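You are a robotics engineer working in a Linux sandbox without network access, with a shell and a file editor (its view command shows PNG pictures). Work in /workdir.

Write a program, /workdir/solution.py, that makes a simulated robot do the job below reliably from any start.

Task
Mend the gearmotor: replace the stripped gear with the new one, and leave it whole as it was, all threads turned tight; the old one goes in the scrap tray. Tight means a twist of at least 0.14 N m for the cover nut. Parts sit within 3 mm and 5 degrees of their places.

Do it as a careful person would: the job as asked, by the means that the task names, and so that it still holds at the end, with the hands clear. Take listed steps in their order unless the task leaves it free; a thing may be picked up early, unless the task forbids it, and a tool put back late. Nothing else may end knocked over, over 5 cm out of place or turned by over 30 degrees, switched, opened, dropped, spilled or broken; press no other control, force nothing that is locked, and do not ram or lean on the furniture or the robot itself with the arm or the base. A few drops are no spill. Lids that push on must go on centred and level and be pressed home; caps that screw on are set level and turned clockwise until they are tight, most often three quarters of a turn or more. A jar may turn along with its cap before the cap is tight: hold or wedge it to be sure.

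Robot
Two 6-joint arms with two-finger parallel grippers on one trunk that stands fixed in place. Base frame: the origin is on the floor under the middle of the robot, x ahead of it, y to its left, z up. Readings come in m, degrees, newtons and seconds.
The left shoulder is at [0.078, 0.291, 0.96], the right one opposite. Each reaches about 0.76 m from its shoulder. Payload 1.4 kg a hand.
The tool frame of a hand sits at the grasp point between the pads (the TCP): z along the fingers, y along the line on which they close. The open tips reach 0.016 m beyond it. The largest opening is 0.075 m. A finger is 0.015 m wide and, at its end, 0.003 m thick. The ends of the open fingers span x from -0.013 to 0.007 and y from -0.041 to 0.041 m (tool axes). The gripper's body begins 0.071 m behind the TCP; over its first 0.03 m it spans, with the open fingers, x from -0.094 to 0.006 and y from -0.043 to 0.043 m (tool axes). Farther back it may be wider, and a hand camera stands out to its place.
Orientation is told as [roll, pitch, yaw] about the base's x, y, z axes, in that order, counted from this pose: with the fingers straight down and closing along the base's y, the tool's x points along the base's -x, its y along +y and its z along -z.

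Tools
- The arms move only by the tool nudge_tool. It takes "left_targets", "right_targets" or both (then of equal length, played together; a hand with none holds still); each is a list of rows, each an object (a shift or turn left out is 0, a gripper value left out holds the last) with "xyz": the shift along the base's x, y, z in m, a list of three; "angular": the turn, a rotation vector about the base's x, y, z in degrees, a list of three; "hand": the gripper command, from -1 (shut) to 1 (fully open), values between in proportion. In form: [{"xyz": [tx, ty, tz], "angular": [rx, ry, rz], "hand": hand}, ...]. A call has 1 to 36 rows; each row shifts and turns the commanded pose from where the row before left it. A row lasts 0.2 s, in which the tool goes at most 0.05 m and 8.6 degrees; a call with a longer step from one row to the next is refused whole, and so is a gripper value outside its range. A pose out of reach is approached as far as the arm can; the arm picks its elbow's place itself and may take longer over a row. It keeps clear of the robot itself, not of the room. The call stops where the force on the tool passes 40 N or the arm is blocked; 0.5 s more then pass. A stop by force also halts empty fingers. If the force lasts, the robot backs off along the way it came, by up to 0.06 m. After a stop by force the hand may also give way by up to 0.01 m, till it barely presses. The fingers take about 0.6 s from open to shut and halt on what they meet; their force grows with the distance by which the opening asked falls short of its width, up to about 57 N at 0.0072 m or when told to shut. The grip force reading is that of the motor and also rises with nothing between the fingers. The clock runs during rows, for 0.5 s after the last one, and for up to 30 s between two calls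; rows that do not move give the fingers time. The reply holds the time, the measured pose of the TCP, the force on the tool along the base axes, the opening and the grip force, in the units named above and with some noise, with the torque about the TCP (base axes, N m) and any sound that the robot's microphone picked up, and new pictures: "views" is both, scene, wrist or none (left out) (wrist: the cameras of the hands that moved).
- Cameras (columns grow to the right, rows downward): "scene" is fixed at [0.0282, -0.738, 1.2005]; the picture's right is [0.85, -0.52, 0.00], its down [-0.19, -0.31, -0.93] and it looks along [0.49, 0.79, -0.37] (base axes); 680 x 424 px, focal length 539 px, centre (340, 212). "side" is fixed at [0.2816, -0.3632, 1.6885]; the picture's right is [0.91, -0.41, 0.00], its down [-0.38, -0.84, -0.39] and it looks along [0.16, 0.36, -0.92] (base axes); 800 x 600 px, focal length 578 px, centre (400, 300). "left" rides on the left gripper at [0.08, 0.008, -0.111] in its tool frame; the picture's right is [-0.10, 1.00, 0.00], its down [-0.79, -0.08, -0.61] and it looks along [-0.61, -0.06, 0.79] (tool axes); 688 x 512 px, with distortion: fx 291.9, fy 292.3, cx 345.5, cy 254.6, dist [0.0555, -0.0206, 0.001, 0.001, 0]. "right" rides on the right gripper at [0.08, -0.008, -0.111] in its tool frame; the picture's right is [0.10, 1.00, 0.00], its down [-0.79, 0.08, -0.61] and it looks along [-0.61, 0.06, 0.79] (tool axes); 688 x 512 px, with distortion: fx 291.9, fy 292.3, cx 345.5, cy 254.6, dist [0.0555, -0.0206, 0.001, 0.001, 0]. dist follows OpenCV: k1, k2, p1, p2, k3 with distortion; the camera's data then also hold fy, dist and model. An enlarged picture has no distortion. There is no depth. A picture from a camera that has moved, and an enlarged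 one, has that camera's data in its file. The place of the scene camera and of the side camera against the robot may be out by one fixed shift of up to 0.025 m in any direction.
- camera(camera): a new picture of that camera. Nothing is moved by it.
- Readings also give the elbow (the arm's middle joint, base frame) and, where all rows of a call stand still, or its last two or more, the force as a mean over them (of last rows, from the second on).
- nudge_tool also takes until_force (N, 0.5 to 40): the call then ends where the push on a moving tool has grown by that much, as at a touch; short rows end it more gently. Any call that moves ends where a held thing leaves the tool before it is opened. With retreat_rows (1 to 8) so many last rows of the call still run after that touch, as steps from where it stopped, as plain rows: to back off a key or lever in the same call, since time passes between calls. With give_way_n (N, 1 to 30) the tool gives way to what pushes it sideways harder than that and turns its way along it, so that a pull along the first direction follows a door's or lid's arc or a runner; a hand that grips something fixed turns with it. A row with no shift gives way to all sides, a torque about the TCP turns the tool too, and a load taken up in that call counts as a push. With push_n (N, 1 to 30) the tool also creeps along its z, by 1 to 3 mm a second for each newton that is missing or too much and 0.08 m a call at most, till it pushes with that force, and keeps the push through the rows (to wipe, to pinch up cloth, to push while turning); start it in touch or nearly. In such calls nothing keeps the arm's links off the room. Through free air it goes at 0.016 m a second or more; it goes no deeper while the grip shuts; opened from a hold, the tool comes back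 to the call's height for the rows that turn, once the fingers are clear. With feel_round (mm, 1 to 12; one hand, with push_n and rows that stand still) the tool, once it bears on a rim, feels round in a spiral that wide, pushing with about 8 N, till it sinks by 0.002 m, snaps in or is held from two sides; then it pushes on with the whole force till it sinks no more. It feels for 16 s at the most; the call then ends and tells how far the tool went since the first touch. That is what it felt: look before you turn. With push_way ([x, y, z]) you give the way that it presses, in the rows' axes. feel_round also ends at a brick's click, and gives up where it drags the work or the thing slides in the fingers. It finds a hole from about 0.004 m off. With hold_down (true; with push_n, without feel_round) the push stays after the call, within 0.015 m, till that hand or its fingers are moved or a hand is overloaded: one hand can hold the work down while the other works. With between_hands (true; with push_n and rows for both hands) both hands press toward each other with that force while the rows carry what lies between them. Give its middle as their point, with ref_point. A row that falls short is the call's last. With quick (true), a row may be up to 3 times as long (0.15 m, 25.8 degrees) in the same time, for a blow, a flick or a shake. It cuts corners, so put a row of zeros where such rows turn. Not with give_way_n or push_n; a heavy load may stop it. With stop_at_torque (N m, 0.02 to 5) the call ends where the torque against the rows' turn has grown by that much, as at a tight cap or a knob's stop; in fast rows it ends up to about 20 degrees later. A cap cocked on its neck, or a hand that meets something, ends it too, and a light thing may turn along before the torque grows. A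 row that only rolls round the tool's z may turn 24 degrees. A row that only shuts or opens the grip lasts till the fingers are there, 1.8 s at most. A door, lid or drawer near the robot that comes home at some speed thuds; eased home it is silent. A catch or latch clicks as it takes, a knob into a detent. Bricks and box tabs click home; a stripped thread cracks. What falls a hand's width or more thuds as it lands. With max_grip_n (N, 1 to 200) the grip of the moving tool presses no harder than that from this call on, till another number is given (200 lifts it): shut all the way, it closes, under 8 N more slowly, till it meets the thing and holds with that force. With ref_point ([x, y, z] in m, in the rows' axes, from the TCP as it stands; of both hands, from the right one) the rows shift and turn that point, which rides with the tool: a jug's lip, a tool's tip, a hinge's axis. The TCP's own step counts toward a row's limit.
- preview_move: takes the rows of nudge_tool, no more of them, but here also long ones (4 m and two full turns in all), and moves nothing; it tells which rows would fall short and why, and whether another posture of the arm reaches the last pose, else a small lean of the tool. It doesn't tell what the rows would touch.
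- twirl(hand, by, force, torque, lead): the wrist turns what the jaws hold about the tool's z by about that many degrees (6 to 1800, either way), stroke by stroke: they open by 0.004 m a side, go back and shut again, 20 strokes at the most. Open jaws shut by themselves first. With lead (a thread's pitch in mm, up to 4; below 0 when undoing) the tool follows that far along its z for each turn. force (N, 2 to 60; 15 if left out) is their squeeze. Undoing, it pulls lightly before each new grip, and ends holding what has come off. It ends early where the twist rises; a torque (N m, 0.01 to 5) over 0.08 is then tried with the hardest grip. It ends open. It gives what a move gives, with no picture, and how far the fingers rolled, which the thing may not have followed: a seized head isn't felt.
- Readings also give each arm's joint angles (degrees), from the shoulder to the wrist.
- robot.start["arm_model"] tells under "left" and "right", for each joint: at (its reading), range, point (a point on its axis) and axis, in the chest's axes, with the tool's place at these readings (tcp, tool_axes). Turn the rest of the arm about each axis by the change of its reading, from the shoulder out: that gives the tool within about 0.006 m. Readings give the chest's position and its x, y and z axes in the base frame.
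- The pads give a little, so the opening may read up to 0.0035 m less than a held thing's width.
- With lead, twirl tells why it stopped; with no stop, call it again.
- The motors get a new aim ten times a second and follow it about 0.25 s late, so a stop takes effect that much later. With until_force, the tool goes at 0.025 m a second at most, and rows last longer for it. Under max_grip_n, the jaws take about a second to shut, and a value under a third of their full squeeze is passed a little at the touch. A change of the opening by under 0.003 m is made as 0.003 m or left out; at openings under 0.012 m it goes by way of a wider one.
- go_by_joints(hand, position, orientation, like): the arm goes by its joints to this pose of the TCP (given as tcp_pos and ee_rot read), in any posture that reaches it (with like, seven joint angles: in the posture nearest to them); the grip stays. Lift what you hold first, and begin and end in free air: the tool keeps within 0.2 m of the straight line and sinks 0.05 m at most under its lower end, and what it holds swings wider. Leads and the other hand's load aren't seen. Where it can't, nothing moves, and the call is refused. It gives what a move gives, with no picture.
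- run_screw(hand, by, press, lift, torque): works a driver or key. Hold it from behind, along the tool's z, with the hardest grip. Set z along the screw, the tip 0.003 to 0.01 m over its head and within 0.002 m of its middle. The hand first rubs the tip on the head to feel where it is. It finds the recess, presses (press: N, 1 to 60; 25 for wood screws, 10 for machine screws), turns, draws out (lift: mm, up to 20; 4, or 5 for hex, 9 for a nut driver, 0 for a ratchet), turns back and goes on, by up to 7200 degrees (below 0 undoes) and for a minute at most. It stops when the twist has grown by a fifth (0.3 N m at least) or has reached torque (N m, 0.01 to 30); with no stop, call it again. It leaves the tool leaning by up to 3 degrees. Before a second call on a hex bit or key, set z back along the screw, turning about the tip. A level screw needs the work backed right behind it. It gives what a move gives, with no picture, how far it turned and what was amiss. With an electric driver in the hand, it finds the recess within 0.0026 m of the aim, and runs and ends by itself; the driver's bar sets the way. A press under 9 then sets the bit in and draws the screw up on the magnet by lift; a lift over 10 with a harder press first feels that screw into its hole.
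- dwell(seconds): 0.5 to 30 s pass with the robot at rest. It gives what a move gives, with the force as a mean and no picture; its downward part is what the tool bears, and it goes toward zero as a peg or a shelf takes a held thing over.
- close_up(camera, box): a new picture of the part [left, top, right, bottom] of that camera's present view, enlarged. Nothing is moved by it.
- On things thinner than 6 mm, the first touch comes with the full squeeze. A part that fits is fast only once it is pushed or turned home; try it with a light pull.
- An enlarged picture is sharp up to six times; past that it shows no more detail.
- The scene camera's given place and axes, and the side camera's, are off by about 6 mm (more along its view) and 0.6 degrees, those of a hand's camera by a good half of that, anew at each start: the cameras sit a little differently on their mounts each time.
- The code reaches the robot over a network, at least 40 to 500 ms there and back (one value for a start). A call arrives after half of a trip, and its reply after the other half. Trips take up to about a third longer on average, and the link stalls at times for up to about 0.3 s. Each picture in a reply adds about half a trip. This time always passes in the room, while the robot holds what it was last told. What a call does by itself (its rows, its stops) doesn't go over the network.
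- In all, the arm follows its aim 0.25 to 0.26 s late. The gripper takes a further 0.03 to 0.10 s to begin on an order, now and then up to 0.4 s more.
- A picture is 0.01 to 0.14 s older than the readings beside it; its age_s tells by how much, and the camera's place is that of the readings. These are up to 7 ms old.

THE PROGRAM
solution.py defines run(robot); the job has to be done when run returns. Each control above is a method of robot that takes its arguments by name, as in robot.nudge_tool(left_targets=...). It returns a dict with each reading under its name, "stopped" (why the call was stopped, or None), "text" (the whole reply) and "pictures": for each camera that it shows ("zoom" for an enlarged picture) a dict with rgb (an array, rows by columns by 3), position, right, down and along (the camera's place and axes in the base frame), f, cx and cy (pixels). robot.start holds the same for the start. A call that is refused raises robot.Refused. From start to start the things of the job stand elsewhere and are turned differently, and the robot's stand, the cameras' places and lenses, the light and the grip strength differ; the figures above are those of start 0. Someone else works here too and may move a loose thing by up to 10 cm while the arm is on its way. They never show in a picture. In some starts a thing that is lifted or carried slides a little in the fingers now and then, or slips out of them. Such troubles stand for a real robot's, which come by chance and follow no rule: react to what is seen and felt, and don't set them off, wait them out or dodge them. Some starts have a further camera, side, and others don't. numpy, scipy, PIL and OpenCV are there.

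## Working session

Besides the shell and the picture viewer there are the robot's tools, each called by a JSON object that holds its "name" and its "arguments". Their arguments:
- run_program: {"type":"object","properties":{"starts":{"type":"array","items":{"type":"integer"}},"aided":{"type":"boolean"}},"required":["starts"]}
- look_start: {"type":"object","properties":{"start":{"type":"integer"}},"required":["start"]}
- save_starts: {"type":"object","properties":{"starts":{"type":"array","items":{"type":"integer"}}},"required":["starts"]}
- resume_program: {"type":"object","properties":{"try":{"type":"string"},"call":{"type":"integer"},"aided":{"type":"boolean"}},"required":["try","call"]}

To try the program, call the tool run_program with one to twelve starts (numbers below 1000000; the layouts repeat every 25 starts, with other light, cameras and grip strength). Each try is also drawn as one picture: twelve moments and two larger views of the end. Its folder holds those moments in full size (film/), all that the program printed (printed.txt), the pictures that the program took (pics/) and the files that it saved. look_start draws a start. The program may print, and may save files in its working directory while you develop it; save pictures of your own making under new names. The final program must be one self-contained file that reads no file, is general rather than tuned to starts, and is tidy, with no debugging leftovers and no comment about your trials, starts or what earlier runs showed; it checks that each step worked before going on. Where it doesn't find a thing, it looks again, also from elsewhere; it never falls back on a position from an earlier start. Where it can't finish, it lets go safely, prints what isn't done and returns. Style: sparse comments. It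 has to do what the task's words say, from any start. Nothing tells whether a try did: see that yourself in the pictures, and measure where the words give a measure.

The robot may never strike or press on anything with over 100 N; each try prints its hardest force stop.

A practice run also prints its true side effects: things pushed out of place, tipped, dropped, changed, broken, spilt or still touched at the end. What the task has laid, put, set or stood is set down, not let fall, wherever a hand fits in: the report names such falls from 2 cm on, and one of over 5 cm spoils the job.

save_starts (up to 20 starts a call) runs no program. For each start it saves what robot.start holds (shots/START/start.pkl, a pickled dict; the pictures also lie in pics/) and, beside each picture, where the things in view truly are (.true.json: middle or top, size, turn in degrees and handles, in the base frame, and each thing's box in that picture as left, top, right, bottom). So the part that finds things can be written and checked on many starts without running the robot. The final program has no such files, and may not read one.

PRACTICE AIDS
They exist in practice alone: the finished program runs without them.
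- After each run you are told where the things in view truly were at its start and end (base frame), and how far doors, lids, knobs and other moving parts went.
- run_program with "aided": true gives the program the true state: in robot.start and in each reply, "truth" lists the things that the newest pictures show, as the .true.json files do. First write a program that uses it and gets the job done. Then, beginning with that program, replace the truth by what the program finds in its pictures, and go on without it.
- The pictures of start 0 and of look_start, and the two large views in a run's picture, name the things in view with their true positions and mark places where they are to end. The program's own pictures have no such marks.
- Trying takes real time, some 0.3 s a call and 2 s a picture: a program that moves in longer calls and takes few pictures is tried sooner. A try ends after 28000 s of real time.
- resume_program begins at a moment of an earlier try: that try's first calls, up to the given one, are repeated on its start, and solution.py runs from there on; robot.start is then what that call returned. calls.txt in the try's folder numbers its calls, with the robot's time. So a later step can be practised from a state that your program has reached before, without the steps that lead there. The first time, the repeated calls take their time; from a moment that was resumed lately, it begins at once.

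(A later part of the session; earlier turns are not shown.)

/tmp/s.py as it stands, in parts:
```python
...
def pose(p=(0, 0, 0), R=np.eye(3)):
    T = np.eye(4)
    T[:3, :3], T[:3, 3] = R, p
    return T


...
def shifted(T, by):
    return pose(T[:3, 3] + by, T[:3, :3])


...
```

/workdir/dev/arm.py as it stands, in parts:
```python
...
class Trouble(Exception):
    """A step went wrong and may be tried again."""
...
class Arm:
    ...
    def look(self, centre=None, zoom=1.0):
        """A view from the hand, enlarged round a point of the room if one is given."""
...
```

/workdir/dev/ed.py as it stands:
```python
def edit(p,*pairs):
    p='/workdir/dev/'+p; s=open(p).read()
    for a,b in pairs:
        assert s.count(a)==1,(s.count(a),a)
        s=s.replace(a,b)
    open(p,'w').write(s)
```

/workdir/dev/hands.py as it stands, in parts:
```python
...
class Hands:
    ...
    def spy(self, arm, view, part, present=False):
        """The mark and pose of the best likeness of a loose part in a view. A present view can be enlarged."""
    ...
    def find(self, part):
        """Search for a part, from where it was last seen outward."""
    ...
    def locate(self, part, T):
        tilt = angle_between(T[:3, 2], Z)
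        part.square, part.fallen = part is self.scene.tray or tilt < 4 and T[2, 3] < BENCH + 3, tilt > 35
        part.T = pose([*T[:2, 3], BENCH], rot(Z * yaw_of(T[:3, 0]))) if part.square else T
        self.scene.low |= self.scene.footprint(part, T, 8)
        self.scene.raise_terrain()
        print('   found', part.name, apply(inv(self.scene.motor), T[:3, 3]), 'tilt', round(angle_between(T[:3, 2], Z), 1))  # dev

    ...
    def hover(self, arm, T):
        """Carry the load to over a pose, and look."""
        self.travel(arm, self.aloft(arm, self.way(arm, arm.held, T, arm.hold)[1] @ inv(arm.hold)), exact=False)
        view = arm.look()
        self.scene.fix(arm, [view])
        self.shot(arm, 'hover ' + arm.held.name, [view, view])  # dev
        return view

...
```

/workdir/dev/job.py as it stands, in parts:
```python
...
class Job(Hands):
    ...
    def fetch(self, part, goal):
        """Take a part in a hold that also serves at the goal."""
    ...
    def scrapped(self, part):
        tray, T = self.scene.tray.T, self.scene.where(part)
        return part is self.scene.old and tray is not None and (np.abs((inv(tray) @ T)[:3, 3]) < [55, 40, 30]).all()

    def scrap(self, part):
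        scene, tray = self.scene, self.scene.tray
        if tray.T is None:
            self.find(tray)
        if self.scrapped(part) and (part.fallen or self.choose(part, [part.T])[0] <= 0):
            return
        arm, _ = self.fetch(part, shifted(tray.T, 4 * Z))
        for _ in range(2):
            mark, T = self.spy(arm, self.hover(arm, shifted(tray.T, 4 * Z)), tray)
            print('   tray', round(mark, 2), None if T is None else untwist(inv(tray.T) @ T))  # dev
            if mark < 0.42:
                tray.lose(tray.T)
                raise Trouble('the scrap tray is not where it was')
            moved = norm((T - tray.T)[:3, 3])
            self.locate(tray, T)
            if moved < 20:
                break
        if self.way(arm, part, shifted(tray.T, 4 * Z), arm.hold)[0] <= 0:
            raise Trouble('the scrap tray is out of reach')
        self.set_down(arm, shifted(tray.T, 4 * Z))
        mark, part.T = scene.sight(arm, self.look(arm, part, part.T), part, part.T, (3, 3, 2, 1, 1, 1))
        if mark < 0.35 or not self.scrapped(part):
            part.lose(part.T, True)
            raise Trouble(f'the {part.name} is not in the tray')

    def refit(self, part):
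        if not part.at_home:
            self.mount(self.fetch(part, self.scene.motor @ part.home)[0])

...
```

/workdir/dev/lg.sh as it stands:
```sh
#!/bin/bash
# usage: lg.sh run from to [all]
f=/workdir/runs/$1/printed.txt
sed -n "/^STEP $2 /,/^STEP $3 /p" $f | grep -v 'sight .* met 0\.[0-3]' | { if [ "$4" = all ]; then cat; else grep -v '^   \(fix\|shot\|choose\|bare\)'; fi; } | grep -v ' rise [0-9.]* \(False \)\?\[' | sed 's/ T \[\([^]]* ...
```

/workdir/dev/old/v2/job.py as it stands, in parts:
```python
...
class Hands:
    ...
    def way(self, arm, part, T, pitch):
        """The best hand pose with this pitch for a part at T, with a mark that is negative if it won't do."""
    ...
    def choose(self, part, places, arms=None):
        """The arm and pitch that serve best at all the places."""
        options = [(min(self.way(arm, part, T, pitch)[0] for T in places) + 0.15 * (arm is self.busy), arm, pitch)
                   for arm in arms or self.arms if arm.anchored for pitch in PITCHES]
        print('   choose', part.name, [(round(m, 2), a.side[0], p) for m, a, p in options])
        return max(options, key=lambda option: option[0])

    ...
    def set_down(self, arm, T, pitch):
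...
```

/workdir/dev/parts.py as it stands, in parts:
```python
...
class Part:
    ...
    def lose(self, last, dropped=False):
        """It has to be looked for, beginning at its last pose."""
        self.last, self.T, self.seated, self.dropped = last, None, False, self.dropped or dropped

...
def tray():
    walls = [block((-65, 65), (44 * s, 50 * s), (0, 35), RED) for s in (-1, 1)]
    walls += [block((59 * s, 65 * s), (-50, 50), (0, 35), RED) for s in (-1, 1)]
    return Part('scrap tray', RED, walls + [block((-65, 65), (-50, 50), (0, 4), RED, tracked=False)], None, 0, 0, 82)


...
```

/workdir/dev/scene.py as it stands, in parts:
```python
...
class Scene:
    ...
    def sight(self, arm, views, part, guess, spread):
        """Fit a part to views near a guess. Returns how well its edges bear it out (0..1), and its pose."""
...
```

```bash
cd /workdir/dev; cat geo.py
```

```text
"""Mend the gearmotor. Lengths are in mm and angles in degrees unless they go to the robot."""
import functools
import itertools
import operator

import cv2
import numpy as np
from scipy.ndimage import gaussian_filter1d
from scipy.spatial import ConvexHull
from scipy.spatial.transform import Rotation

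# ---------------------------------------------------------------- geometry

X, Y, Z = np.eye(3)
DOWN = np.diag([-1.0, 1.0, -1.0])
norm = np.linalg.norm
rank = operator.itemgetter(0)


def unit(v):
    return v / np.maximum(norm(v, axis=-1, keepdims=True), 1e-12)


def rot(vector):
    return cv2.Rodrigues(np.radians(np.asarray(vector, float)))[0]


def turn_of(R):
    return Rotation.from_matrix(R).as_rotvec(degrees=True)


def pose(p=(0, 0, 0), R=np.eye(3)):
    T = np.eye(4)
    T[:3, :3], T[:3, 3] = R, p
    return T


def inv(T):
    return pose(-T[:3, :3].T @ T[:3, 3], T[:3, :3].T)


def apply(T, points):
    return np.asarray(points, float) @ T[:3, :3].T + T[:3, 3]


def shifted(T, by):
    return pose(T[:3, 3] + by, T[:3, :3])


def twist(d):
    return pose(d[:3], rot(d[3:]))


def untwist(T):
    return np.r_[T[:3, 3], turn_of(T[:3, :3])]


def pose_spread(spread, pivot):
    """The covariance of a twist about the origin, given that of a twist about a pivot."""
    move = np.eye(6)
    move[:3, 3:] = np.radians(np.cross(np.eye(3), pivot))
    return move @ spread @ move.T


def angle_between(a, b):
    return np.degrees(np.arccos(np.clip(unit(a) @ unit(b), -1, 1)))


def swing(a, b):
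    """The shortest rotation that takes direction a to direction b."""
    axis = np.cross(a, b)
    if norm(axis) < 1e-9:
        axis = np.cross(a, X if abs(a[0]) < 0.9 else Y)
    return rot(unit(axis) * angle_between(a, b))


def on_level(eye, rays, height):
    """Where rays of a camera meet a level plane."""
    rays = rays @ eye[:3, :3].T
    return eye[:3, 3] + rays * (height - eye[2, 3]) / np.minimum(rays[..., 2:], -0.05)


def yaw_of(direction):
    return np.degrees(np.arctan2(direction[1], direction[0]))


def wrap(angle):
    return (angle + 180) % 360 - 180


class Hull:
    """A convex solid. Creases are tracked only where it is marked as sharp."""

    def __init__(self, points, stuff, sharp=False, tracked=True):
        self.points, self.stuff, self.sharp, self.tracked = np.array(points, float), stuff, sharp, tracked
        hull = ConvexHull(self.points)
        self.planes, face = np.unique(hull.equations.round(5) + 0.0, axis=0, return_inverse=True)
        face = face.ravel()
        self.edges = np.array([(*np.delete(hull.simplices[i], k), face[i], face[j])
                               for i, near in enumerate(hull.neighbors) for k, j in enumerate(near) if face[i] < face[j]])
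        self.centre = (self.points.min(0) + self.points.max(0)) / 2
        self.reach = norm(self.points - self.centre, axis=1).max()

    def distance(self, points):
        return (points @ self.planes[:, :3].T + self.planes[:, 3]).max(-1)

    def hit(self, eye, rays):
        rate = rays @ self.planes[:, :3].T
        t = -(self.planes[:, :3] @ eye + self.planes[:, 3]) / np.where(np.abs(rate) < 1e-12, 1e-12, rate)
        enter = np.where(rate < 0, t, -np.inf).max(1)
        leave = np.where(rate >= 0, t, np.inf).min(1)
        return np.where((enter < leave) & (enter > 0), enter, np.inf)

    def rim(self):
        ends = self.points[self.edges[:, :2]]
        return np.vstack([self.points] + [line_samples(a, b, 4.0)[0] for a, b in ends])

    def outline(self, eye, step):
        facing = self.planes[:, :3] @ eye + self.planes[:, 3] > 0
        for a, b, f, g in self.edges:
            if facing[f] != facing[g] or (self.sharp and facing[f]):
                yield line_samples(self.points[a], self.points[b], step) + (facing[f] == facing[g],)


class Round:
    """An upright cylinder."""

    def __init__(self, u, v, radius, low, high, stuff, tracked=True, samples=10):
        self.xy, self.radius, self.low, self.high = np.array([u, v], float), radius, low, high
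        self.stuff, self.tracked, self.samples = stuff, tracked, samples
        self.centre = np.array([u, v, (low + high) / 2])
        self.reach = np.hypot(radius, (high - low) / 2)

    def distance(self, points):
        out = norm(points[..., :2] - self.xy, axis=-1) - self.radius
        up = np.maximum(self.low - points[..., 2], points[..., 2] - self.high)
        return np.minimum(np.maximum(out, up), 0) + np.hypot(np.maximum(out, 0), np.maximum(up, 0))

    def hit(self, eye, rays):
        o = eye[:2] - self.xy
        a, b = (rays[:, :2] ** 2).sum(1) + 1e-12, rays[:, :2] @ o
        square = b * b - a * (o @ o - self.radius ** 2)
        root = np.sqrt(np.maximum(square, 0))
        caps = (np.array([[self.low], [self.high]]) - eye[2]) / np.where(np.abs(rays[:, 2]) < 1e-12, 1e-12, rays[:, 2])
        enter, leave = np.maximum((-b - root) / a, caps.min(0)), np.minimum((-b + root) / a, caps.max(0))
        return np.where((square > 0) & (enter < leave) & (enter > 0), enter, np.inf)

    def rim(self):
        a = np.linspace(0, 2 * np.pi, int(2 * self.radius) + 4, endpoint=False)
        ring = self.xy + self.radius * np.c_[np.cos(a), np.sin(a)]
        return np.vstack([np.c_[ring, np.full(len(a), z)] for z in (self.high, self.low)[:1 + (self.high > self.low + 1)]])

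    def outline(self, eye, step):
        o = eye[:2] - self.xy
        count = max(self.samples, int(2 * np.pi * self.radius / step))
        a = (np.arange(count) + 0.5) * 2 * np.pi / count
        out = np.c_[np.cos(a), np.sin(a)]
        side = out @ o > self.radius
        for z, cap in ((self.high, eye[2] > self.high), (self.low, eye[2] < self.low)):
            ring = np.c_[self.xy + self.radius * out, np.full(count, z)]
            along = np.c_[-out[:, 1], out[:, 0], np.zeros(count)]
            yield ring[side != cap], along[side != cap], False
            if cap:
                yield ring[side], along[side], True
        if norm(o) > self.radius:
            for sign in (-1, 1):
                a = np.arctan2(o[1], o[0]) + sign * np.arccos(self.radius / norm(o))
                xy = self.xy + self.radius * np.array([np.cos(a), np.sin(a)])
                yield line_samples(np.r_[xy, self.low], np.r_[xy, self.high], step) + (False,)


def line_samples(a, b, step):
    count = int(norm(b - a) / step)
    share = (np.arange(count)[:, None] + 0.5) / max(count, 1)
    return a + share * (b - a), np.tile(unit(b - a), (count, 1))


def block(us, vs, zs, stuff, chamfer=0.0, tracked=True):
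    corners = np.array(list(itertools.product(us, vs, zs)), float)
    inward = np.sign(corners.mean(0) - corners)
    if chamfer:
        corners = np.vstack([corners + chamfer * inward * (1 - axis) for axis in np.eye(3)])
    return Hull(corners, stuff, sharp=not chamfer, tracked=tracked)


def cast(bodies, eye, rays):
    """Distance to, and stuff of, the first solid that each unit ray meets. A body is (solids, pose)."""
    depth, stuff = np.full(len(rays), np.inf), np.full(len(rays), MAT)
    for solids, T in bodies:
        o, d = apply(inv(T), eye), rays @ T[:3, :3]
        for solid in solids:
            to = solid.centre - o
            near = np.flatnonzero(to @ to - (d @ to) ** 2 < solid.reach ** 2)
            if len(near):
                t = solid.hit(o, d[near])
                nearer = t < depth[near]
                depth[near[nearer]], stuff[near[nearer]] = t[nearer], solid.stuff
    return depth, stuff


# ---------------------------------------------------------------- pictures

MAT, STEEL, BLUE, BRASS, BLACK, BROWN, WHITE, RED, SHADE, HIDDEN = range(10)
# Red-green and blue-yellow chroma and darkness of each stuff.
LOOKS = np.array([[-0.26, 0.0, 0], [-0.01, 0.0, 0], [-0.18, 0.40, 0], [0.06, -0.32, 0], [0.0, 0.0, 0.25],
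                  [0.13, -0.20, 0], [0.0, -0.02, 0], [0.70, -0.35, 0], [np.nan, np.nan, 0.15], [0.0, 0.0, 0.25]])
MAT_COLOUR = np.array([47.0, 100.0, 77.0])
# The range of those three measures on the loose parts.
RANGES = {STEEL: [(-0.08, 0.05), (-0.07, 0.08), (-2, -0.84)], WHITE: [(-0.07, 0.05), (-0.09, 0.06), (-2, -1.02)],
          BLACK: [(-0.10, 0.06), (-0.08, 0.10), (-0.92, 0)], BLUE: [(-0.35, 0.0), (0.18, 1), (-2, 0)],
          BRASS: [(-0.08, 0.22), (-1, -0.15), (-2, 0)], BROWN: [(0.03, 0.26), (-0.35, -0.10), (-2, 0)],
          RED: [(0.35, 2), (-1, 0), (-2, 0)]}


class View:
    """A picture without distortion, with its camera's pose as the robot reads it."""

    def __init__(self, picture, gain=1.0):
        self.rgb = np.ascontiguousarray(picture['rgb'])
        self.f, self.c = float(picture['f']), np.array([picture['cx'], picture['cy']], float) - 0.5
        self.size = np.array(self.rgb.shape[1::-1])
        if picture.get('dist') is not None:
            K = np.array([[self.f, 0, self.c[0]], [0, picture['fy'], self.c[1]], [0, 0, 1]])
            self.f *= 1.045
            flat = np.array([[self.f, 0, self.c[0]], [0, self.f, self.c[1]], [0, 0, 1]])
            self.rgb = cv2.undistort(self.rgb, K, np.array(picture['dist'], float), None, flat)
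        axes = np.array([picture['right'], picture['down'], picture['along']], float).T
        self.T = pose(1000 * np.array(picture['position']), Rotation.from_matrix(axes).as_matrix())
        self.gain, self.image = gain, (self.rgb * gain).astype(np.float32)

    def balance(self):
        """Even out brightness and colour cast by the green mat, if enough of it shows."""
        mat = self.mat()
        if mat.mean() > 0.08:
            gain = MAT_COLOUR / np.median(self.image[mat], 0)
            self.gain, self.image = self.gain * gain, (self.image * gain).astype(np.float32)

    def mat(self):
        tint = looks(cv2.blur(self.image, (3, 3)))
        return (tint[..., 0] < -0.115) & (np.abs(tint[..., 1]) < 0.1)

    def likeness(self, stuff):
        """How well each pixel's colour suits a stuff (0..1)."""
        tint, (low, high) = looks(cv2.blur(self.image, (3, 3))), np.array(RANGES[stuff], np.float32).T
        return np.clip(0.7 + np.minimum(tint - low, high - tint).min(-1) / 0.04, 0, 1)

    def project(self, points):
        return self.f * points[..., :2] / np.maximum(points[..., 2:], 1.0) + self.c

    def rays(self, pixels):
        pixels = np.asarray(pixels, float)
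        return unit(np.concatenate([(pixels - self.c) / self.f, np.ones(pixels.shape[:-1] + (1,))], -1))

    def inside(self, pixels, margin=0):
        return ((pixels >= margin) & (pixels <= self.size - 1 - margin)).all(-1)

    def sample(self, pixels, image=None):
        pixels = pixels.astype(np.float32)
        return cv2.remap(self.image if image is None else image, pixels[..., 0], pixels[..., 1], cv2.INTER_LINEAR,
                         borderMode=cv2.BORDER_REPLICATE)


def looks(rgb):
    total = rgb.sum(-1) + 12
    r, g, b = np.moveaxis(rgb, -1, 0) / total
    return np.stack([r - g, b - (r + g) / 2, -0.17 * np.log(total)], -1)


class Edges:
    """The visible edges of a body in a view, with the picture's colours across each of them."""

    def __init__(self, view, solids, T, others, spacing, span, creases=True):
        eye = inv(T)[:3, 3]
        step = spacing * max(60.0, min(s.distance(eye) for s in solids)) / view.f
        pieces = [(p, d) for s in solids if s.tracked for p, d, crease in s.outline(eye, step) if creases or not crease]
        points, along = (np.concatenate(column) for column in zip(*pieces))
        seen = apply(T, points)
        pixel = view.project(seen)
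        tangent = unit(view.project(apply(T, points + 0.1 * along)) - pixel)
        normal = tangent[:, ::-1] * [1, -1]
        keep = np.flatnonzero(view.inside(pixel, 4) & (seen[:, 2] > 20))
        bodies = [(solids, T)] + others(T)
        aside = np.array([0, -1, 1, -3, 3])[:, None, None] * max(1.5, view.f / 400)
        depth, stuff = cast(bodies, np.zeros(3), view.rays(pixel[keep] + aside * normal[keep]).reshape(-1, 3))
        depth, stuff = depth.reshape(5, -1), stuff.reshape(5, -1)
        good = (depth[0] > norm(seen[keep], axis=1) - 0.5) & (stuff != HIDDEN).all(0)
        keep = keep[good]
        self.view, self.points, self.pixel, self.normal = view, points[keep], pixel[keep], normal[keep]
        self.sides = stuff[1:3, good]
        self.offsets = np.arange(-span, span + 0.01, 0.5 if span < 10 else 1.0)
        self.colours = np.zeros((0, len(self.offsets), 3))
        if len(keep):
            across = self.pixel[:, None] + self.offsets[:, None] * self.normal[:, None]
            self.colours = np.mean([view.sample(across + k * tangent[keep, None]) for k in (-1.5, 0, 1.5)], 0)

    def offset(self, T):
        return ((self.view.project(apply(T, self.points)) - self.pixel) * self.normal).sum(1)

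    def rates(self, T):
        """Pixels across each edge per unit of a twist in the body's frame."""
        seen = apply(T, self.points)
        lean = (self.normal * seen[:, :2]).sum(1) / seen[:, 2]
        pull = (np.c_[self.normal, -lean] * self.view.f / seen[:, 2:]) @ T[:3, :3]
        return np.c_[pull, np.radians(np.cross(self.points, pull))]

    def strength(self):
        """How much each offset looks like the expected edge (0..1), and the place of the peak near it."""
        per_pixel = 1 / (self.offsets[1] - self.offsets[0])
        slope = norm(gaussian_filter1d(self.colours, 0.7 * per_pixel, axis=1, order=1, mode='nearest'), axis=2)
        left, right = np.roll(slope, 1, 1), np.roll(slope, -1, 1)
        peak = (slope > left) & (slope >= right)
        peak[:, [0, -1]] = False
        place = self.offsets + 0.5 * (right - left) / np.maximum(2 * slope - left - right, 1e-6) / per_pixel
        change = 3.6 * per_pixel * gaussian_filter1d(looks(self.colours), 1.3 * per_pixel, axis=1, order=1, mode='nearest')
        expected = np.nan_to_num(LOOKS[self.sides[1]] - LOOKS[self.sides[0]])
        size = norm(expected, axis=1)
        match = np.einsum('ijk,ik->ij', change, expected) / np.maximum(size, 0.1)[:, None] ** 2
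        contrast = np.clip(slope * per_pixel / (0.07 * self.colours.mean(2) + 3), 0, 1)
        typed = np.clip(1.6 * match, 0, 1) * np.sqrt(contrast)
        return peak * np.where(size[:, None] > 0.1, typed, 0.5 * contrast), np.where(peak, place, self.offsets)


def search(edges, T, spread, rng):
    """The twist within the spread (a covariance) that lays most edges onto edges in the picture."""
    strength, _ = edges.strength()
    rates, rows = edges.rates(T), np.arange(len(strength))
    root = np.linalg.cholesky(spread + 1e-9 * np.eye(6))
    rates = (rates @ root).astype(np.float32)
    best, width = np.zeros((1, 6)), 1.0
    reach = np.sqrt((rates ** 2).sum(1)).mean()
    for blur in np.geomspace(max(1.5, 0.35 * reach), 1.0, 6):
        score = np.log(0.15 + np.minimum(1, 2.5 * blur * gaussian_filter1d(strength, blur, axis=1, mode='constant')))
        tries = np.vstack([best, best[rng.integers(len(best), size=1200)] + width * rng.standard_normal((1200, 6))])
        column = np.clip(np.rint(tries.astype(np.float32) @ rates.T - edges.offsets[0]), 0, len(edges.offsets) - 1)
        total = score[rows, column.astype(int)].mean(1) - 0.004 * (tries ** 2).sum(1)
        best, width = tries[np.argsort(-total)[:25]], min(0.6 * width, 1.2 * blur / reach)
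    return root @ best[0]


def settle(edges, T, prior, spread, scales):
    """Refine the body's pose in the camera. Returns it, its information and the shares of edges that were met,
    among those across its x and across its y."""
    data = [(e, *e.strength()) for e in edges if len(e.points)]
    for scale in scales:
        info = np.linalg.inv(spread + 1e-9 * np.eye(6))
        pull, hits, count = -info @ untwist(inv(prior) @ T), np.zeros(2), np.full(2, 1.5)
        for e, strength, place in data:
            miss = place - e.offset(T)[:, None]
            vote = strength * np.exp(-0.5 * (miss / scale) ** 2)
            rows, best = np.arange(len(vote)), vote.argmax(1)
            e.miss, e.weight = miss[rows, best], vote[rows, best] / (0.1 + vote.sum(1))
            rates = e.rates(T)
            info = info + rates.T @ (rates * e.weight[:, None]) / 4
            pull = pull + rates.T @ (e.weight * e.miss) / 4
            across = unit(rates[:, :2]) ** 2
            hits, count = hits + (vote[rows, best] > 0.15) @ across, count + across.sum(0)
        T = T @ twist(np.linalg.solve(info, pull))
    return T, info, hits / count


def track(views, solids, prior, spread, others=lambda T: [], rough=True):
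    """Fit a body to views from one camera pose. Given its pose, others() lists the bodies round it."""
    T, view = prior, views[0]
    if rough:
        edges = Edges(view, solids, T, others, 9, 45, creases=False)
        if len(edges.points) < 12:
            return prior, np.linalg.inv(spread + 1e-9 * np.eye(6)), np.zeros(2)
        T = T @ twist(search(edges, T, spread, np.random.default_rng(0)))
        T, _, _ = settle([Edges(view, solids, T, others, 6, 9)], T, prior, spread, [3, 3, 2, 2, 1.5, 1.5])
    T, _, _ = settle([Edges(v, solids, T, others, 5, 7) for v in views], T, prior, spread, [2.5, 2, 1.5, 1.2, 1, 1])
    return settle([Edges(v, solids, T, others, 4, 4) for v in views], T, prior, spread, [1, 0.8, 0.8, 0.8])
```

```bash
cd /workdir/dev; cp job.py old/job_v8.py; python - <<'EOF'
from ed import edit
edit('job.py',
("""    def scrap(self, part):
""","""    def in_tray(self, mark):
        \"\"\"A place on the tray's floor: its middle, unless another one gets a better mark.\"\"\"
        places = [self.scene.tray.T @ pose([u, v, 4]) for u in (0, -25, 25) for v in (0, -12, 12)]
        return max(places, key=lambda T: min(mark(T), 0.8))

    def scrap(self, part):
"""),
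("""        arm, _ = self.fetch(part, shifted(tray.T, 4 * Z))
        for _ in range(2):
            mark, T = self.spy(arm, self.hover(arm, shifted(tray.T, 4 * Z)), tray)
""","""        place = self.in_tray(lambda T: self.choose(part, [T])[0])
        arm, _ = self.fetch(part, place)
        for _ in range(2):
            mark, T = self.spy(arm, self.hover(arm, place), tray)
"""),
("""            self.locate(tray, T)
            if moved < 20:
                break
        if self.way(arm, part, shifted(tray.T, 4 * Z), arm.hold)[0] <= 0:
            raise Trouble('the scrap tray is out of reach')
        self.set_down(arm, shifted(tray.T, 4 * Z))
        mark, part.T = scene.sight(arm, self.look(arm, part, part.T), part, part.T, (3, 3, 2, 1, 1, 1))
        if mark < 0.35 or not self.scrapped(part):
            part.lose(part.T, True)
            raise Trouble(f'the {part.name} is not in the tray')
""","""            self.locate(tray, T)
            place = self.in_tray(lambda T: self.way(arm, part, T, arm.hold)[0])
            if self.way(arm, part, place, arm.hold)[0] <= 0:
                raise Trouble('the scrap tray is out of reach')
            if moved < 20:
                break
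        self.set_down(arm, place)
        mark, part.T = scene.sight(arm, self.look(arm, part, place), part, part.T, (3, 3, 2, 1, 1, 1))
        if mark < 0.35:
            part.lose(place, True)
            self.find(part)
        if not self.scrapped(part):
            raise Trouble(f'the {part.name} is not in the tray')
"""))
EOF
W=170 bash lg.sh 036_start118 0 16 | grep -n -B12 -A6 Trouble | cut -c1-190 | head -150
```

```text
66-STEP 8 call 301 real 1763
67-== refit new gear at 535.4
68- sight new gear met 0.57 d [-2.59 -2.01 -0.03 -0.04 0.78 -0. ]
69- sight new gear met 0.6 d [ -1.13 -0.23 0.87 -10.98 -8.07 -0.01]
70- sight new gear met 0.41 d [ -0.23 -0.04 1.22 -11.69 -13.61 -0. ]
71- sight new gear met 0.48 d [ 0.59 0.47 0.92 5.8 -9.71 0.01]
72- sight new gear met 0.63 d [-1.88 -0.04 1.87 20.4 -7.34 0.01]
73- sight new gear met 0.49 d [-1.07 -0.05 1.67 13.25 15.64 0.02]
74- sight new gear met 0.66 d [-1.41 0.05 0.88 -2.29 6.47 -0. ]
75- colour 0.75
76- 555.6 l at new gear [-37.41 46.28 15.47] w 23.3 F [ 4.3 -1.3 1.8] T[ 0. 0.01 -0.07] 
77- 556.7 l gripped [-36.26 46.32 13.95] w 0.0 F [ 1.7 -2.1 0.5] T[ 0.03 -0.02 -0.01] 
78:Trouble: the fingers missed the new gear.
79- sight new gear met 0.55 d [ 3.96 0.05 0.52 -7.03 -12.99 0.01]
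80- sight new gear met 0.8 d [ -0.01 0.2 -0.67 -16.34 14.56 -0. ]
81- sight new gear met 0.81 d [ 0.76 0.65 -0.57 -8.14 -0.13 -0. ]
82- sight new gear met 0.79 d [ 0.76 1.53 -0.26 8.69 -0.37 -0. ]
83- sight new gear met 0.61 d [ 0.22 1.06 -0.86 -12.92 -2.73 -0. ]
84- sight new gear met 0.54 d [-0.52 1.44 -1.03 1.09 1.2 -0. ]
--
178- 706.3 l at gold gear [151.3 -95.32 7.75] w 23.3 F [ 1.9 -0.6 0.1] T[ 0. -0.02 0.01] 
179- 707.4 l gripped [151.13 -95.42 7.57] w 12.1 F [-0.6 -0.3 0.2] T[ 0.02 -0.03 -0.01] 
180- sight gold gear met 0.76 d [-0.29 1.01 -0.36 -0.05 1.05 -0. ]
181- 718.1 l pushed 2.9 [21.3 2.44 91.9 ] w 12.1 F [ 1.4 -0.6 5.8] T[ 0.04 0.04 -0.02] 
182- 720.5 l pushed 1.2 [23.17 0.82 90.18] w 11.9 F [ 0.9 -0.2 5.3] T[0.03 0.05 0. ] 
183- 727.6 l spiral 1.2 [23.58 1.24 90.22] w 11.9 F [-0.5 -0.6 4.8] T[ 0. 0.05 -0.03] 
184- sight gold gear met 0.61 d [-0.36 0.15 0.96 0.58 -2.99 -0. ]
185- sight gold gear met 0.61 d [-0.57 0.18 1.43 0.01 -0.14 -0. ]
186- 733.0 l pushed -6.5 [20.91 -0.56 82.45] w 11.9 F [ 0.3 -0.9 1.8] T[0.07 0.08 0.02] 
187- 734.5 l waggle -1.0 by 0: 7.9 [20.93 -0.35 81.94] w 11.9 F [-0.4 -1. 5. ] T[ 0.16 0.13 -0.02] 
188- 740.1 l waggle -1.0 by 6: 7.1 [21.46 -0.63 81.07] w 11.9 F [-0.2 -0.2 4.3] T[ 0.14 0.08 -0.05] 
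189- 745.7 l waggle -1.0 by 12: 6.0 [21.92 -0.35 80.04] w 11.9 F [-0.3 0.9 4.5] T[ 0.09 0.08 -0.05] 
190:Trouble: the gold gear would not go down.
191- 755.5 l down 5 [ 18.03 -86.76 0.82] w 11.9 F [-0.5 -0.3 3.5] T[0.08 0.03 0.06] 
192- sight gold gear met 0.85 d [-1.12 0.48 0.08 -0.36 0. 0. ]
193- colour 0.96
194- sight gold gear met 0.9 d [-0.17 -0.01 -0.13 -0.64 -0.91 -0. ]
195- 773.7 l at gold gear [ 16.67 -86.07 8.08] w 24.9 F [-0.6 1.3 0.5] T[ 0. -0.03 0.02] 
196- 774.9 l gripped [ 16.34 -85.92 8.19] w 12.5 F [-0.5 0.2 -0.2] T[ 0. -0.02 0. ] 
--
214-== refit cover at 820.8
215- sight cover met 0.9 d [-1.91 0.41 0.42 -0.44 -0.01 0.48]
216- colour 1.0
217- sight cover met 0.87 d [ 0.68 2.27 0.15 0.17 0.07 -0.02]
218- 832.5 l at cover [-139.23 -133.67 9.44] w 19.8 F [-0.7 -0.2 1.3] T[-0.01 -0.03 0.03] 
219- 833.6 l gripped [-139.32 -134.03 9.38] w 7.3 F [-1. -0.1 0. ] T[ 0.03 -0.03 -0.01] 
220- sight cover met 0.78 d [-0.02 0.42 0.28 -0.53 0.31 0.14]
221- 843.3 l pushed -7.8 [ 0.53 0.77 109.46] w 7.3 F [ 2. -1. 1.7] T[ 0.01 -0.02 0. ] 
222- 844.7 l waggle 9.7 by 0: 16.0 [ 0.44 0.99 109. ] w 7.3 F [ 2.1 -2.7 6.5] T[0.24 0.08 0.02] 
223- 850.1 l waggle 9.7 by 1: 15.7 [ 0.31 2.45 108.62] w 7.3 F [-2. 0. 3.7] T[0.18 0.04 0.01] 
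224- 855.5 l waggle 9.7 by 2: 15.9 [ 0.71 3.35 108.8 ] w 7.3 F [ 0.5 -0.1 4.5] T[-0.01 0.03 -0.09] 
225- 861.0 l waggle 9.7 by 3: 15.6 [ 1.25 2.72 108.39] w 7.3 F [-3.5 1.2 2.4] T[-0.14 0. -0.07] 
226:Trouble: the cover would not go down.
227- 874.2 l down 5 [-209.19 -6.15 1.67] w 7.3 F [-2. -0.2 2.7] T[0. 0.08 0. ] 
228- sight cover met 0.91 d [ 1.15 -1.1 0.44 0.03 0.1 -0.06]
229- colour 1.0
230- sight cover met 0.83 d [-1.26 -0.17 0.32 -0.18 0.42 0.16]
231- 885.8 l at cover [-208.56 -6.17 9.61] w 19.4 F [-1.3 -1.3 0.1] T[ 0.04 -0.01 -0.01] 
232- 886.9 l gripped [-208.59 -6.26 9.84] w 7.3 F [ 0. -0.1 0.5] T[-0.01 -0.01 -0.03] 
```

```bash
cd /workdir/runs; ls | tail -50 | tr '\n' ' '; echo; cat 030_*/printed.txt 031_*/printed.txt 033_*/printed.txt 036_*/printed.txt | grep '^Trouble' | sed 's/first\|second/N/' | sort | uniq -c | sort -rn; grep -h waggle 030_*/printed.txt 031_*/printed.txt 036_*/printed.txt | awk '{print $4,$6}' | sort | uniq -c
```

```text
028_start7 028_start9 029_start0 029_start14 029_start16 029_start6 030_start1 030_start10 030_start14 030_start16 030_start2 030_start3 030_start4 030_start5 030_start6 030_start7 030_start8 030_start9 031_start100 031_start111 031_start112 031_start113 031_start115 031_start116 031_start117 031_start118 031_start119 031_start120 031_start121 031_start122 032_start121 033_start114 033_start123 033_start143 034_start0 034_start21 035_start0 035_start21 036_start118 036_start124 036_start127 036_start130 036_start131 036_start134 036_start138 036_start141 036_start142 036_start143 036_start146 036_start148 
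     18 Trouble: the new gear is not where it was.
     16 Trouble: the N nut would not take its thread.
     11 Trouble: the new gear can't be brought within reach.
      9 Trouble: the stripped gear is not where it was.
      6 Trouble: the new gear has shifted in the fingers.
      5 Trouble: the right arm fell short.
      5 Trouble: the gold gear would not go down.
      2 Trouble: the scrap tray is not where it was.
      2 Trouble: the gold gear has shifted in the fingers.
      2 Trouble: the fingers missed the N nut.
      2 Trouble: the cover would not go down.
      2 Trouble: the black gear is not where it was.
      2 Trouble: stopped in row 9 (left hand): the held thing left the tool; the commanded pose is now the measured one.
      2 Trouble: stopped in row 8 (right hand): the held thing left the tool; the commanded pose is now the measured one.
      2 Trouble: stopped in row 5 (left hand): the held thing left the tool; the commanded pose is now the measured one.
      1 Trouble: the stripped gear is not in the tray.
      1 Trouble: the stripped gear did not reach the floor of the tray.
      1 Trouble: the right arm is held back.
      1 Trouble: the new gear would not go down.
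      1 Trouble: the gold gear stands too high.
      1 Trouble: the gold gear is not where it was.
      1 Trouble: the fingers missed the new gear.
      1 Trouble: the blue gear is not where it was.
      1 Trouble: stopped in row 8 (left hand): the held thing left the tool; the commanded pose is now the measured one.
      1 Trouble: stopped in row 6 (left hand): the held thing left the tool; the commanded pose is now the measured one.
      1 Trouble: stopped in row 4 (right hand): the held thing left the tool; the commanded pose is now the measured one.
      1 Trouble: stopped in row 4 (left hand): the held thing left the tool; the commanded pose is now the measured one.
      1 Trouble: stopped in row 12 (right hand): the held thing left the tool; the commanded pose is now the measured one.
      1 Trouble: stopped in row 12 (left hand): the held thing left the tool; the commanded pose is now the measured one.
      1 Trouble: stopped in row 10 (left hand): the held thing left the tool; the commanded pose is now the measured one.
    205 -1.0 0:
      6 -1.0 12:
      7 -1.0 6:
     35 9.7 0:
      3 9.7 1:
      3 9.7 2:
      2 9.7 3:
```

```bash
cd /workdir/runs; for r in 030_* 031_* 036_*; do grep -h -A14 'sight cover' $r/printed.txt | grep 'waggle 9.7\|pushed' | grep 'w [78]\.' | sed "s/^/$r /; s/  */ /g" | cut -c1-130; done | uniq | head -120
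```

```text
030_start1 746.4 l pushed -9.3 [ -0.96 -0.84 108.25] w 7.3 F [-0.1 1. -0.2] T [0. 0.02 0.02] 
030_start1 747.9 l waggle 9.7 by 0: 3.4 [-1.26 -0.99 96.96] w 7.3 F [-0.2 -0.3 0. ] T [0. 0.02 0.02] 
030_start10 791.4 l pushed -9.3 [ 0.42 0.17 107.7 ] w 7.4 F [ 0. -0.4 -1. ] T [0.02 0.01 0. ] 
030_start10 793.1 l waggle 9.7 by 0: 4.8 [ 0.62 0.12 97.77] w 7.4 F [-0.2 -0.6 -1. ] T [0.01 0. 0. ] 
030_start2 682.4 l pushed -9.2 [ 0.55 -0.4 107.75] w 7.5 F [-0.7 -0.2 -1.1] T [ 0.01 0.02 -0.02] 
030_start2 683.7 l waggle 9.7 by 0: 6.3 [-0.08 -0.51 99.31] w 7.5 F [-0.8 -0.3 -1.2] T [ 0.01 -0.02 0.03] 
030_start3 724.2 l pushed -8.0 [ 0.32 0.36 108.97] w 7.2 F [ 0. -0.4 -0.3] T [ 0.02 0. -0.02] 
030_start3 725.6 l waggle 9.7 by 0: 3.3 [ 1.1 -1.09 96.35] w 7.2 F [-0.1 -0.2 -1.7] T [ 0. 0.02 -0.04] 
030_start4 883.3 l pushed -10.9 [ 0.04 -0.34 106.25] w 7.3 F [ 0.2 -0.3 -0.6] T [0. 0.01 0.01] 
030_start4 884.8 l waggle 9.7 by 0: 4.6 [ 0.36 -0.83 97.74] w 7.3 F [ 0.8 -1.1 1.1] T [ 0.16 0.01 -0.01] 
030_start5 884.8 r pushed -11.9 [ 0.54 -0.19 104.82] w 7.1 F [-1.9 -0.8 -1.8] T [ 0.01 -0.03 0. ] 
030_start5 886.2 r waggle 9.7 by 0: 3.5 [ 1.32 -0.05 96.4 ] w 7.1 F [ 0.4 -0.1 -1.5] T [-0.05 -0.01 0.01] 
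030_start6 869.7 l pushed -12.1 [ -0.68 -0.6 105.02] w 7.2 F [ 0.8 -0.6 0. ] T [0.04 0. 0.05] 
030_start6 871.1 l waggle 9.7 by 0: 4.7 [-0.8 0.16 97.83] w 7.2 F [-0.2 -0.6 -0.3] T [-0.02 -0.02 0.01] 
030_start7 715.7 l pushed -7.8 [ 1.41 0.51 109.03] w 7.3 F [-0.1 -0.6 -0.9] T [0.01 0.02 0.01] 
030_start7 717.3 l waggle 9.7 by 0: 2.6 [ 0.74 -0.69 95.62] w 7.3 F [-0.9 0.4 -1.8] T [-0.02 -0.06 0.02] 
030_start8 668.5 l pushed -8.9 [ 0.33 0.19 108.19] w 7.4 F [-0.7 0.9 -0.6] T [0. 0. 0.04] 
030_start8 669.8 l waggle 9.7 by 0: 4.9 [ 0.64 -0.42 97.92] w 7.4 F [ 0. -0.3 -0.6] T [0. 0.03 0.01] 
030_start9 820.0 l pushed -9.8 [ 1.04 0.3 107.36] w 7.5 F [ 0.4 -0.7 -1.3] T [ 0.05 0.02 -0.02] 
030_start9 821.6 l waggle 9.7 by 0: 3.3 [-0.04 -0.27 96.37] w 7.5 F [ 0.1 0.1 -1.1] T [0.04 0.04 0.03] 
031_start100 687.1 l pushed -10.8 [ 0.72 -0.92 106.61] w 7.3 F [ 1.5 -0.7 -1.3] T [-0.01 0. 0.04] 
031_start100 688.5 l waggle 9.7 by 0: 0.6 [ 0.4 -0.48 93.78] w 7.3 F [ 1.5 -0.8 -0.5] T [0. 0.01 0.02] 
031_start111 754.7 l pushed -9.8 [ -0.19 -0.79 107.45] w 7.2 F [ 0. -0.1 -0.7] T [ 0. 0.03 -0.03] 
031_start111 756.2 l waggle 9.7 by 0: 3.0 [-0.01 -0.88 96.25] w 7.2 F [ 2.3 -0.3 -1.1] T [ 0.02 0.01 -0.06] 
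031_start112 657.3 l pushed -11.0 [ 0.16 -0.93 106.21] w 7.3 F [ 0.1 0.7 -1.5] T [ 0. 0. -0.01] 
031_start112 658.5 l waggle 9.7 by 0: 1.9 [-0.54 -0.76 95.1 ] w 7.3 F [-1. 1. -1.] T [0. 0.01 0.03] 
031_start113 773.0 l pushed 1.0 [ 1.26 0.06 117.81] w 7.3 F [ 0.3 -0.8 4.2] T [-0.24 0.03 -0.04] 
031_start113 775.6 l pushed -8.6 [ 1.31 0.37 108.23] w 7.3 F [-0.9 -0.3 -0.9] T [0.06 0. 0. ] 
031_start113 777.0 l waggle 9.7 by 0: 4.8 [ 1.62 0.1 97.61] w 7.3 F [-0.7 -0.1 -1.8] T [-0.02 -0.05 0. ] 
031_start116 747.2 r pushed -9.7 [ -1.2 -0.58 107.2 ] w 7.4 F [ 0.5 0.2 -0.6] T [ 0.03 0.01 -0.02] 
031_start116 748.7 r waggle 9.7 by 0: 4.1 [-0.34 -0.66 97.01] w 7.4 F [-0.2 -0.4 -1.4] T [-0.02 -0.02 -0.04] 
031_start117 748.4 r pushed -10.2 [ 0.54 -0.23 106.76] w 7.3 F [ 0.1 0.7 -0.7] T [ 0. 0.06 -0.01] 
031_start117 749.8 r waggle 9.7 by 0: 4.4 [ 0.01 0.58 97.54] w 7.3 F [ 0.1 0.6 -1.2] T [-0.01 -0.02 -0.02] 
031_start119 782.2 l pushed -9.5 [ -0.54 -1.14 107.63] w 7.0 F [-0.5 -0.7 -0.7] T [0.02 0.04 0.04] 
031_start119 783.8 l waggle 9.7 by 0: 4.3 [ 0.24 -0.91 97.39] w 7.0 F [-0.6 0.1 -0.9] T [ 0.01 -0.01 0.01] 
031_start120 825.7 l pushed -9.1 [ 0.7 -0.7 107.89] w 7.4 F [-0.6 0.1 -0.5] T [-0.05 0.03 0. ] 
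031_start120 827.3 l waggle 9.7 by 0: 5.6 [ 0.74 -0.88 98.5 ] w 7.4 F [ 0.8 0.8 -0.5] T [ 0.02 -0.02 0. ] 
031_start121 939.3 l pushed -2.3 [ 1.81 0.54 114.09] w 7.4 F [ 0.4 -0.2 3.2] T [-0.23 0.04 -0.03] 
031_start121 941.7 l pushed -11.4 [ -0.47 -1.52 105.67] w 7.4 F [-2.3 1.6 -1.2] T [ 0. -0.02 0. ] 
031_start121 943.0 l waggle 9.7 by 0: 5.4 [-0.01 -0.96 98.47] w 7.4 F [ 1.1 -0.8 1.4] T [ 0.12 -0.04 0.01] 
031_start122 830.6 l pushed -7.4 [ 0.13 0.14 109.78] w 7.2 F [ 0.5 0.7 -1.5] T [ 0.03 -0.04 0. ] 
031_start122 832.3 l waggle 9.7 by 0: 4.2 [ 0.05 -0.52 97.55] w 7.2 F [-0.1 0.5 -0.9] T [-0.02 0.01 0.01] 
036_start118 843.3 l pushed -7.8 [ 0.53 0.77 109.46] w 7.3 F [ 2. -1. 1.7] T [ 0.01 -0.02 0. ] 
036_start118 844.7 l waggle 9.7 by 0: 16.0 [ 0.44 0.99 109. ] w 7.3 F [ 2.1 -2.7 6.5] T [0.24 0.08 0.02] 
036_start118 850.1 l waggle 9.7 by 1: 15.7 [ 0.31 2.45 108.62] w 7.3 F [-2. 0. 3.7] T [0.18 0.04 0.01] 
036_start118 855.5 l waggle 9.7 by 2: 15.9 [ 0.71 3.35 108.8 ] w 7.3 F [ 0.5 -0.1 4.5] T [-0.01 0.03 -0.09] 
036_start118 861.0 l waggle 9.7 by 3: 15.6 [ 1.25 2.72 108.39] w 7.3 F [-3.5 1.2 2.4] T [-0.14 0. -0.07] 
036_start118 897.3 l pushed -8.9 [ 0.1 -0.18 108.27] w 7.3 F [1.2 0.1 0.4] T [-0.01 0. -0.01] 
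036_start118 898.7 l waggle 9.7 by 0: 3.5 [-0.96 -1.04 96.54] w 7.3 F [-1.2 -0.4 -1.1] T [ 0. -0.01 -0.01] 
036_start124 694.1 l pushed -0.7 [ 2.14 1.13 115.89] w 7.2 F [ 2.3 -0.3 4.2] T [-0.2 0.02 -0.03] 
036_start124 696.5 l pushed -1.0 [ 1.08 1.43 115.61] w 7.2 F [1. 0.3 3.7] T [-0.24 0.03 0. ] 
036_start124 709.1 l pushed -0.0 [ 1.68 1.46 116.62] w 7.2 F [-0.9 -0.9 3. ] T [-0.23 0.01 0. ] 
036_start124 727.1 l pushed 1.5 [ 0.14 2.71 118.46] w 7.2 F [ 1.3 -0.7 4. ] T [-0.25 0.01 -0.03] 
036_start124 745.1 l pushed 1.5 [ 0.81 1.95 118.21] w 7.2 F [0.2 0. 4.5] T [-0.23 0.04 -0.04] 
036_start124 766.2 l waggle 9.7 by 0: 15.6 [ -0.41 1.27 108.8 ] w 7.2 F [ 0.3 -1.9 4.4] T [0.17 0.05 0.02] 
036_start124 771.6 l waggle 9.7 by 1: 15.6 [ -0.39 1.63 108.79] w 7.2 F [ 0.8 -1.3 4.6] T [0.03 0.05 0.01] 
036_start124 776.9 l waggle 9.7 by 2: 15.7 [ -0.23 2.12 108.77] w 7.2 F [ 1.1 -1. 3.9] T [-0.01 0.04 -0.06] 
036_start124 782.3 l waggle 9.7 by 3: 15.8 [ -0.2 2.62 108.87] w 7.2 F [ 0.7 -1.7 5.3] T [-0.04 0.02 -0.09] 
036_start124 823.9 l pushed -9.5 [ 2.24 -0.5 107.24] w 7.2 F [ 1.1 -1.5 -0.9] T [-0.02 0.03 -0.03] 
036_start124 825.3 l waggle 9.7 by 0: 3.5 [ 2.25 -0.94 96.27] w 7.2 F [-0.1 -0.5 -1.1] T [-0.01 0. -0.01] 
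036_start127 793.1 l pushed -3.1 [ 0.63 1.61 113.86] w 7.3 F [ 2.1 -1.4 4.3] T [0.01 0.05 0. ] 
036_start127 795.7 l pushed -6.1 [ -1.74 -0.43 111.23] w 7.3 F [ 0. -0.5 -0.8] T [ 0.01 0.01 -0.03] 
036_start127 797.5 l waggle 9.7 by 0: 7.3 [ -1.31 -0.11 100.44] w 7.3 F [-0.3 0.3 0.6] T [0.14 0.01 0.02] 
036_start130 781.0 l pushed -11.8 [ -0.43 -0.79 105.61] w 7.2 F [ 1.1 0.5 -0.6] T [-0.01 -0.04 0.02] 
036_start130 782.4 l waggle 9.7 by 0: 3.5 [-0.13 -1.54 96.6 ] w 7.2 F [ 0.4 -0.5 -0.1] T [ 0.01 -0.01 -0.02] 
036_start131 770.3 l pushed -9.3 [ -0.04 -1.23 107.8 ] w 7.2 F [ 0.2 -0.2 -0.9] T [-0.01 0.01 -0.02] 
036_start131 771.8 l waggle 9.7 by 0: 12.9 [ -0.25 -1.29 106.03] w 7.2 F [ 1.4 -0.8 5.8] T [0.23 0.01 0.04] 
036_start131 777.1 l waggle 9.7 by 1: 12.8 [ -0.35 1.41 105.87] w 7.2 F [-3.7 -0.4 1.6] T [0.21 0. 0.07] 
036_start131 782.4 l waggle 9.7 by 2: 0.4 [-1.57 -1.81 93.5 ] w 7.2 F [-1.1 -0.2 -1.1] T [-0.01 -0.04 0. ] 
036_start134 761.2 l pushed -10.7 [ 0.32 -0.94 106.17] w 7.2 F [ 0.5 -0.4 -1.4] T [ 0.03 -0.04 0.03] 
036_start134 762.5 l waggle 9.7 by 0: 3.8 [ 0.27 -1. 96.67] w 7.2 F [ 0.3 -0.5 -0.8] T [0. 0.05 0.03] 
036_start138 754.2 l pushed -1.0 [ 0.86 -0.62 115.74] w 7.3 F [-0.5 1.1 3.9] T [-0.23 0.02 0. ] 
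036_start138 756.7 l pushed -8.9 [ 0.04 -1.05 108.06] w 7.3 F [ 0.4 -1. -0.7] T [ 0.03 0.02 -0.01] 
036_start138 758.2 l waggle 9.7 by 0: 3.1 [-0.14 -0.96 96.18] w 7.3 F [-0.1 -0.7 -1.4] T [ 0. -0.01 0.03] 
036_start141 724.1 r pushed -8.4 [ 0.41 0.02 108.71] w 7.3 F [-0.2 0.9 -1.1] T [-0.01 0. -0.01] 
036_start141 725.5 r waggle 9.7 by 0: 4.0 [ 0.29 -0.54 97.02] w 7.3 F [-0.2 -0.4 -1.2] T [ 0.04 -0.02 0.01] 
036_start143 814.7 l pushed -7.6 [ 0.17 -1.38 109.52] w 7.4 F [-1.3 -0.5 -1.6] T [-0.06 0. 0.02] 
036_start143 816.2 l waggle 9.7 by 0: 4.8 [ 0.27 -0.68 97.91] w 7.4 F [ 2.3 -0.5 -0.3] T [0.04 0. 0. ] 
036_start146 611.5 l pushed -9.0 [ 0.41 0.24 108.11] w 7.3 F [-0.1 -0.6 -0.8] T [-0.02 0.02 0.03] 
036_start146 612.8 l waggle 9.7 by 0: 4.8 [ 0.37 -0.29 97.66] w 7.3 F [ 0.1 -0.6 0. ] T [-0.02 0.03 -0.04] 
```

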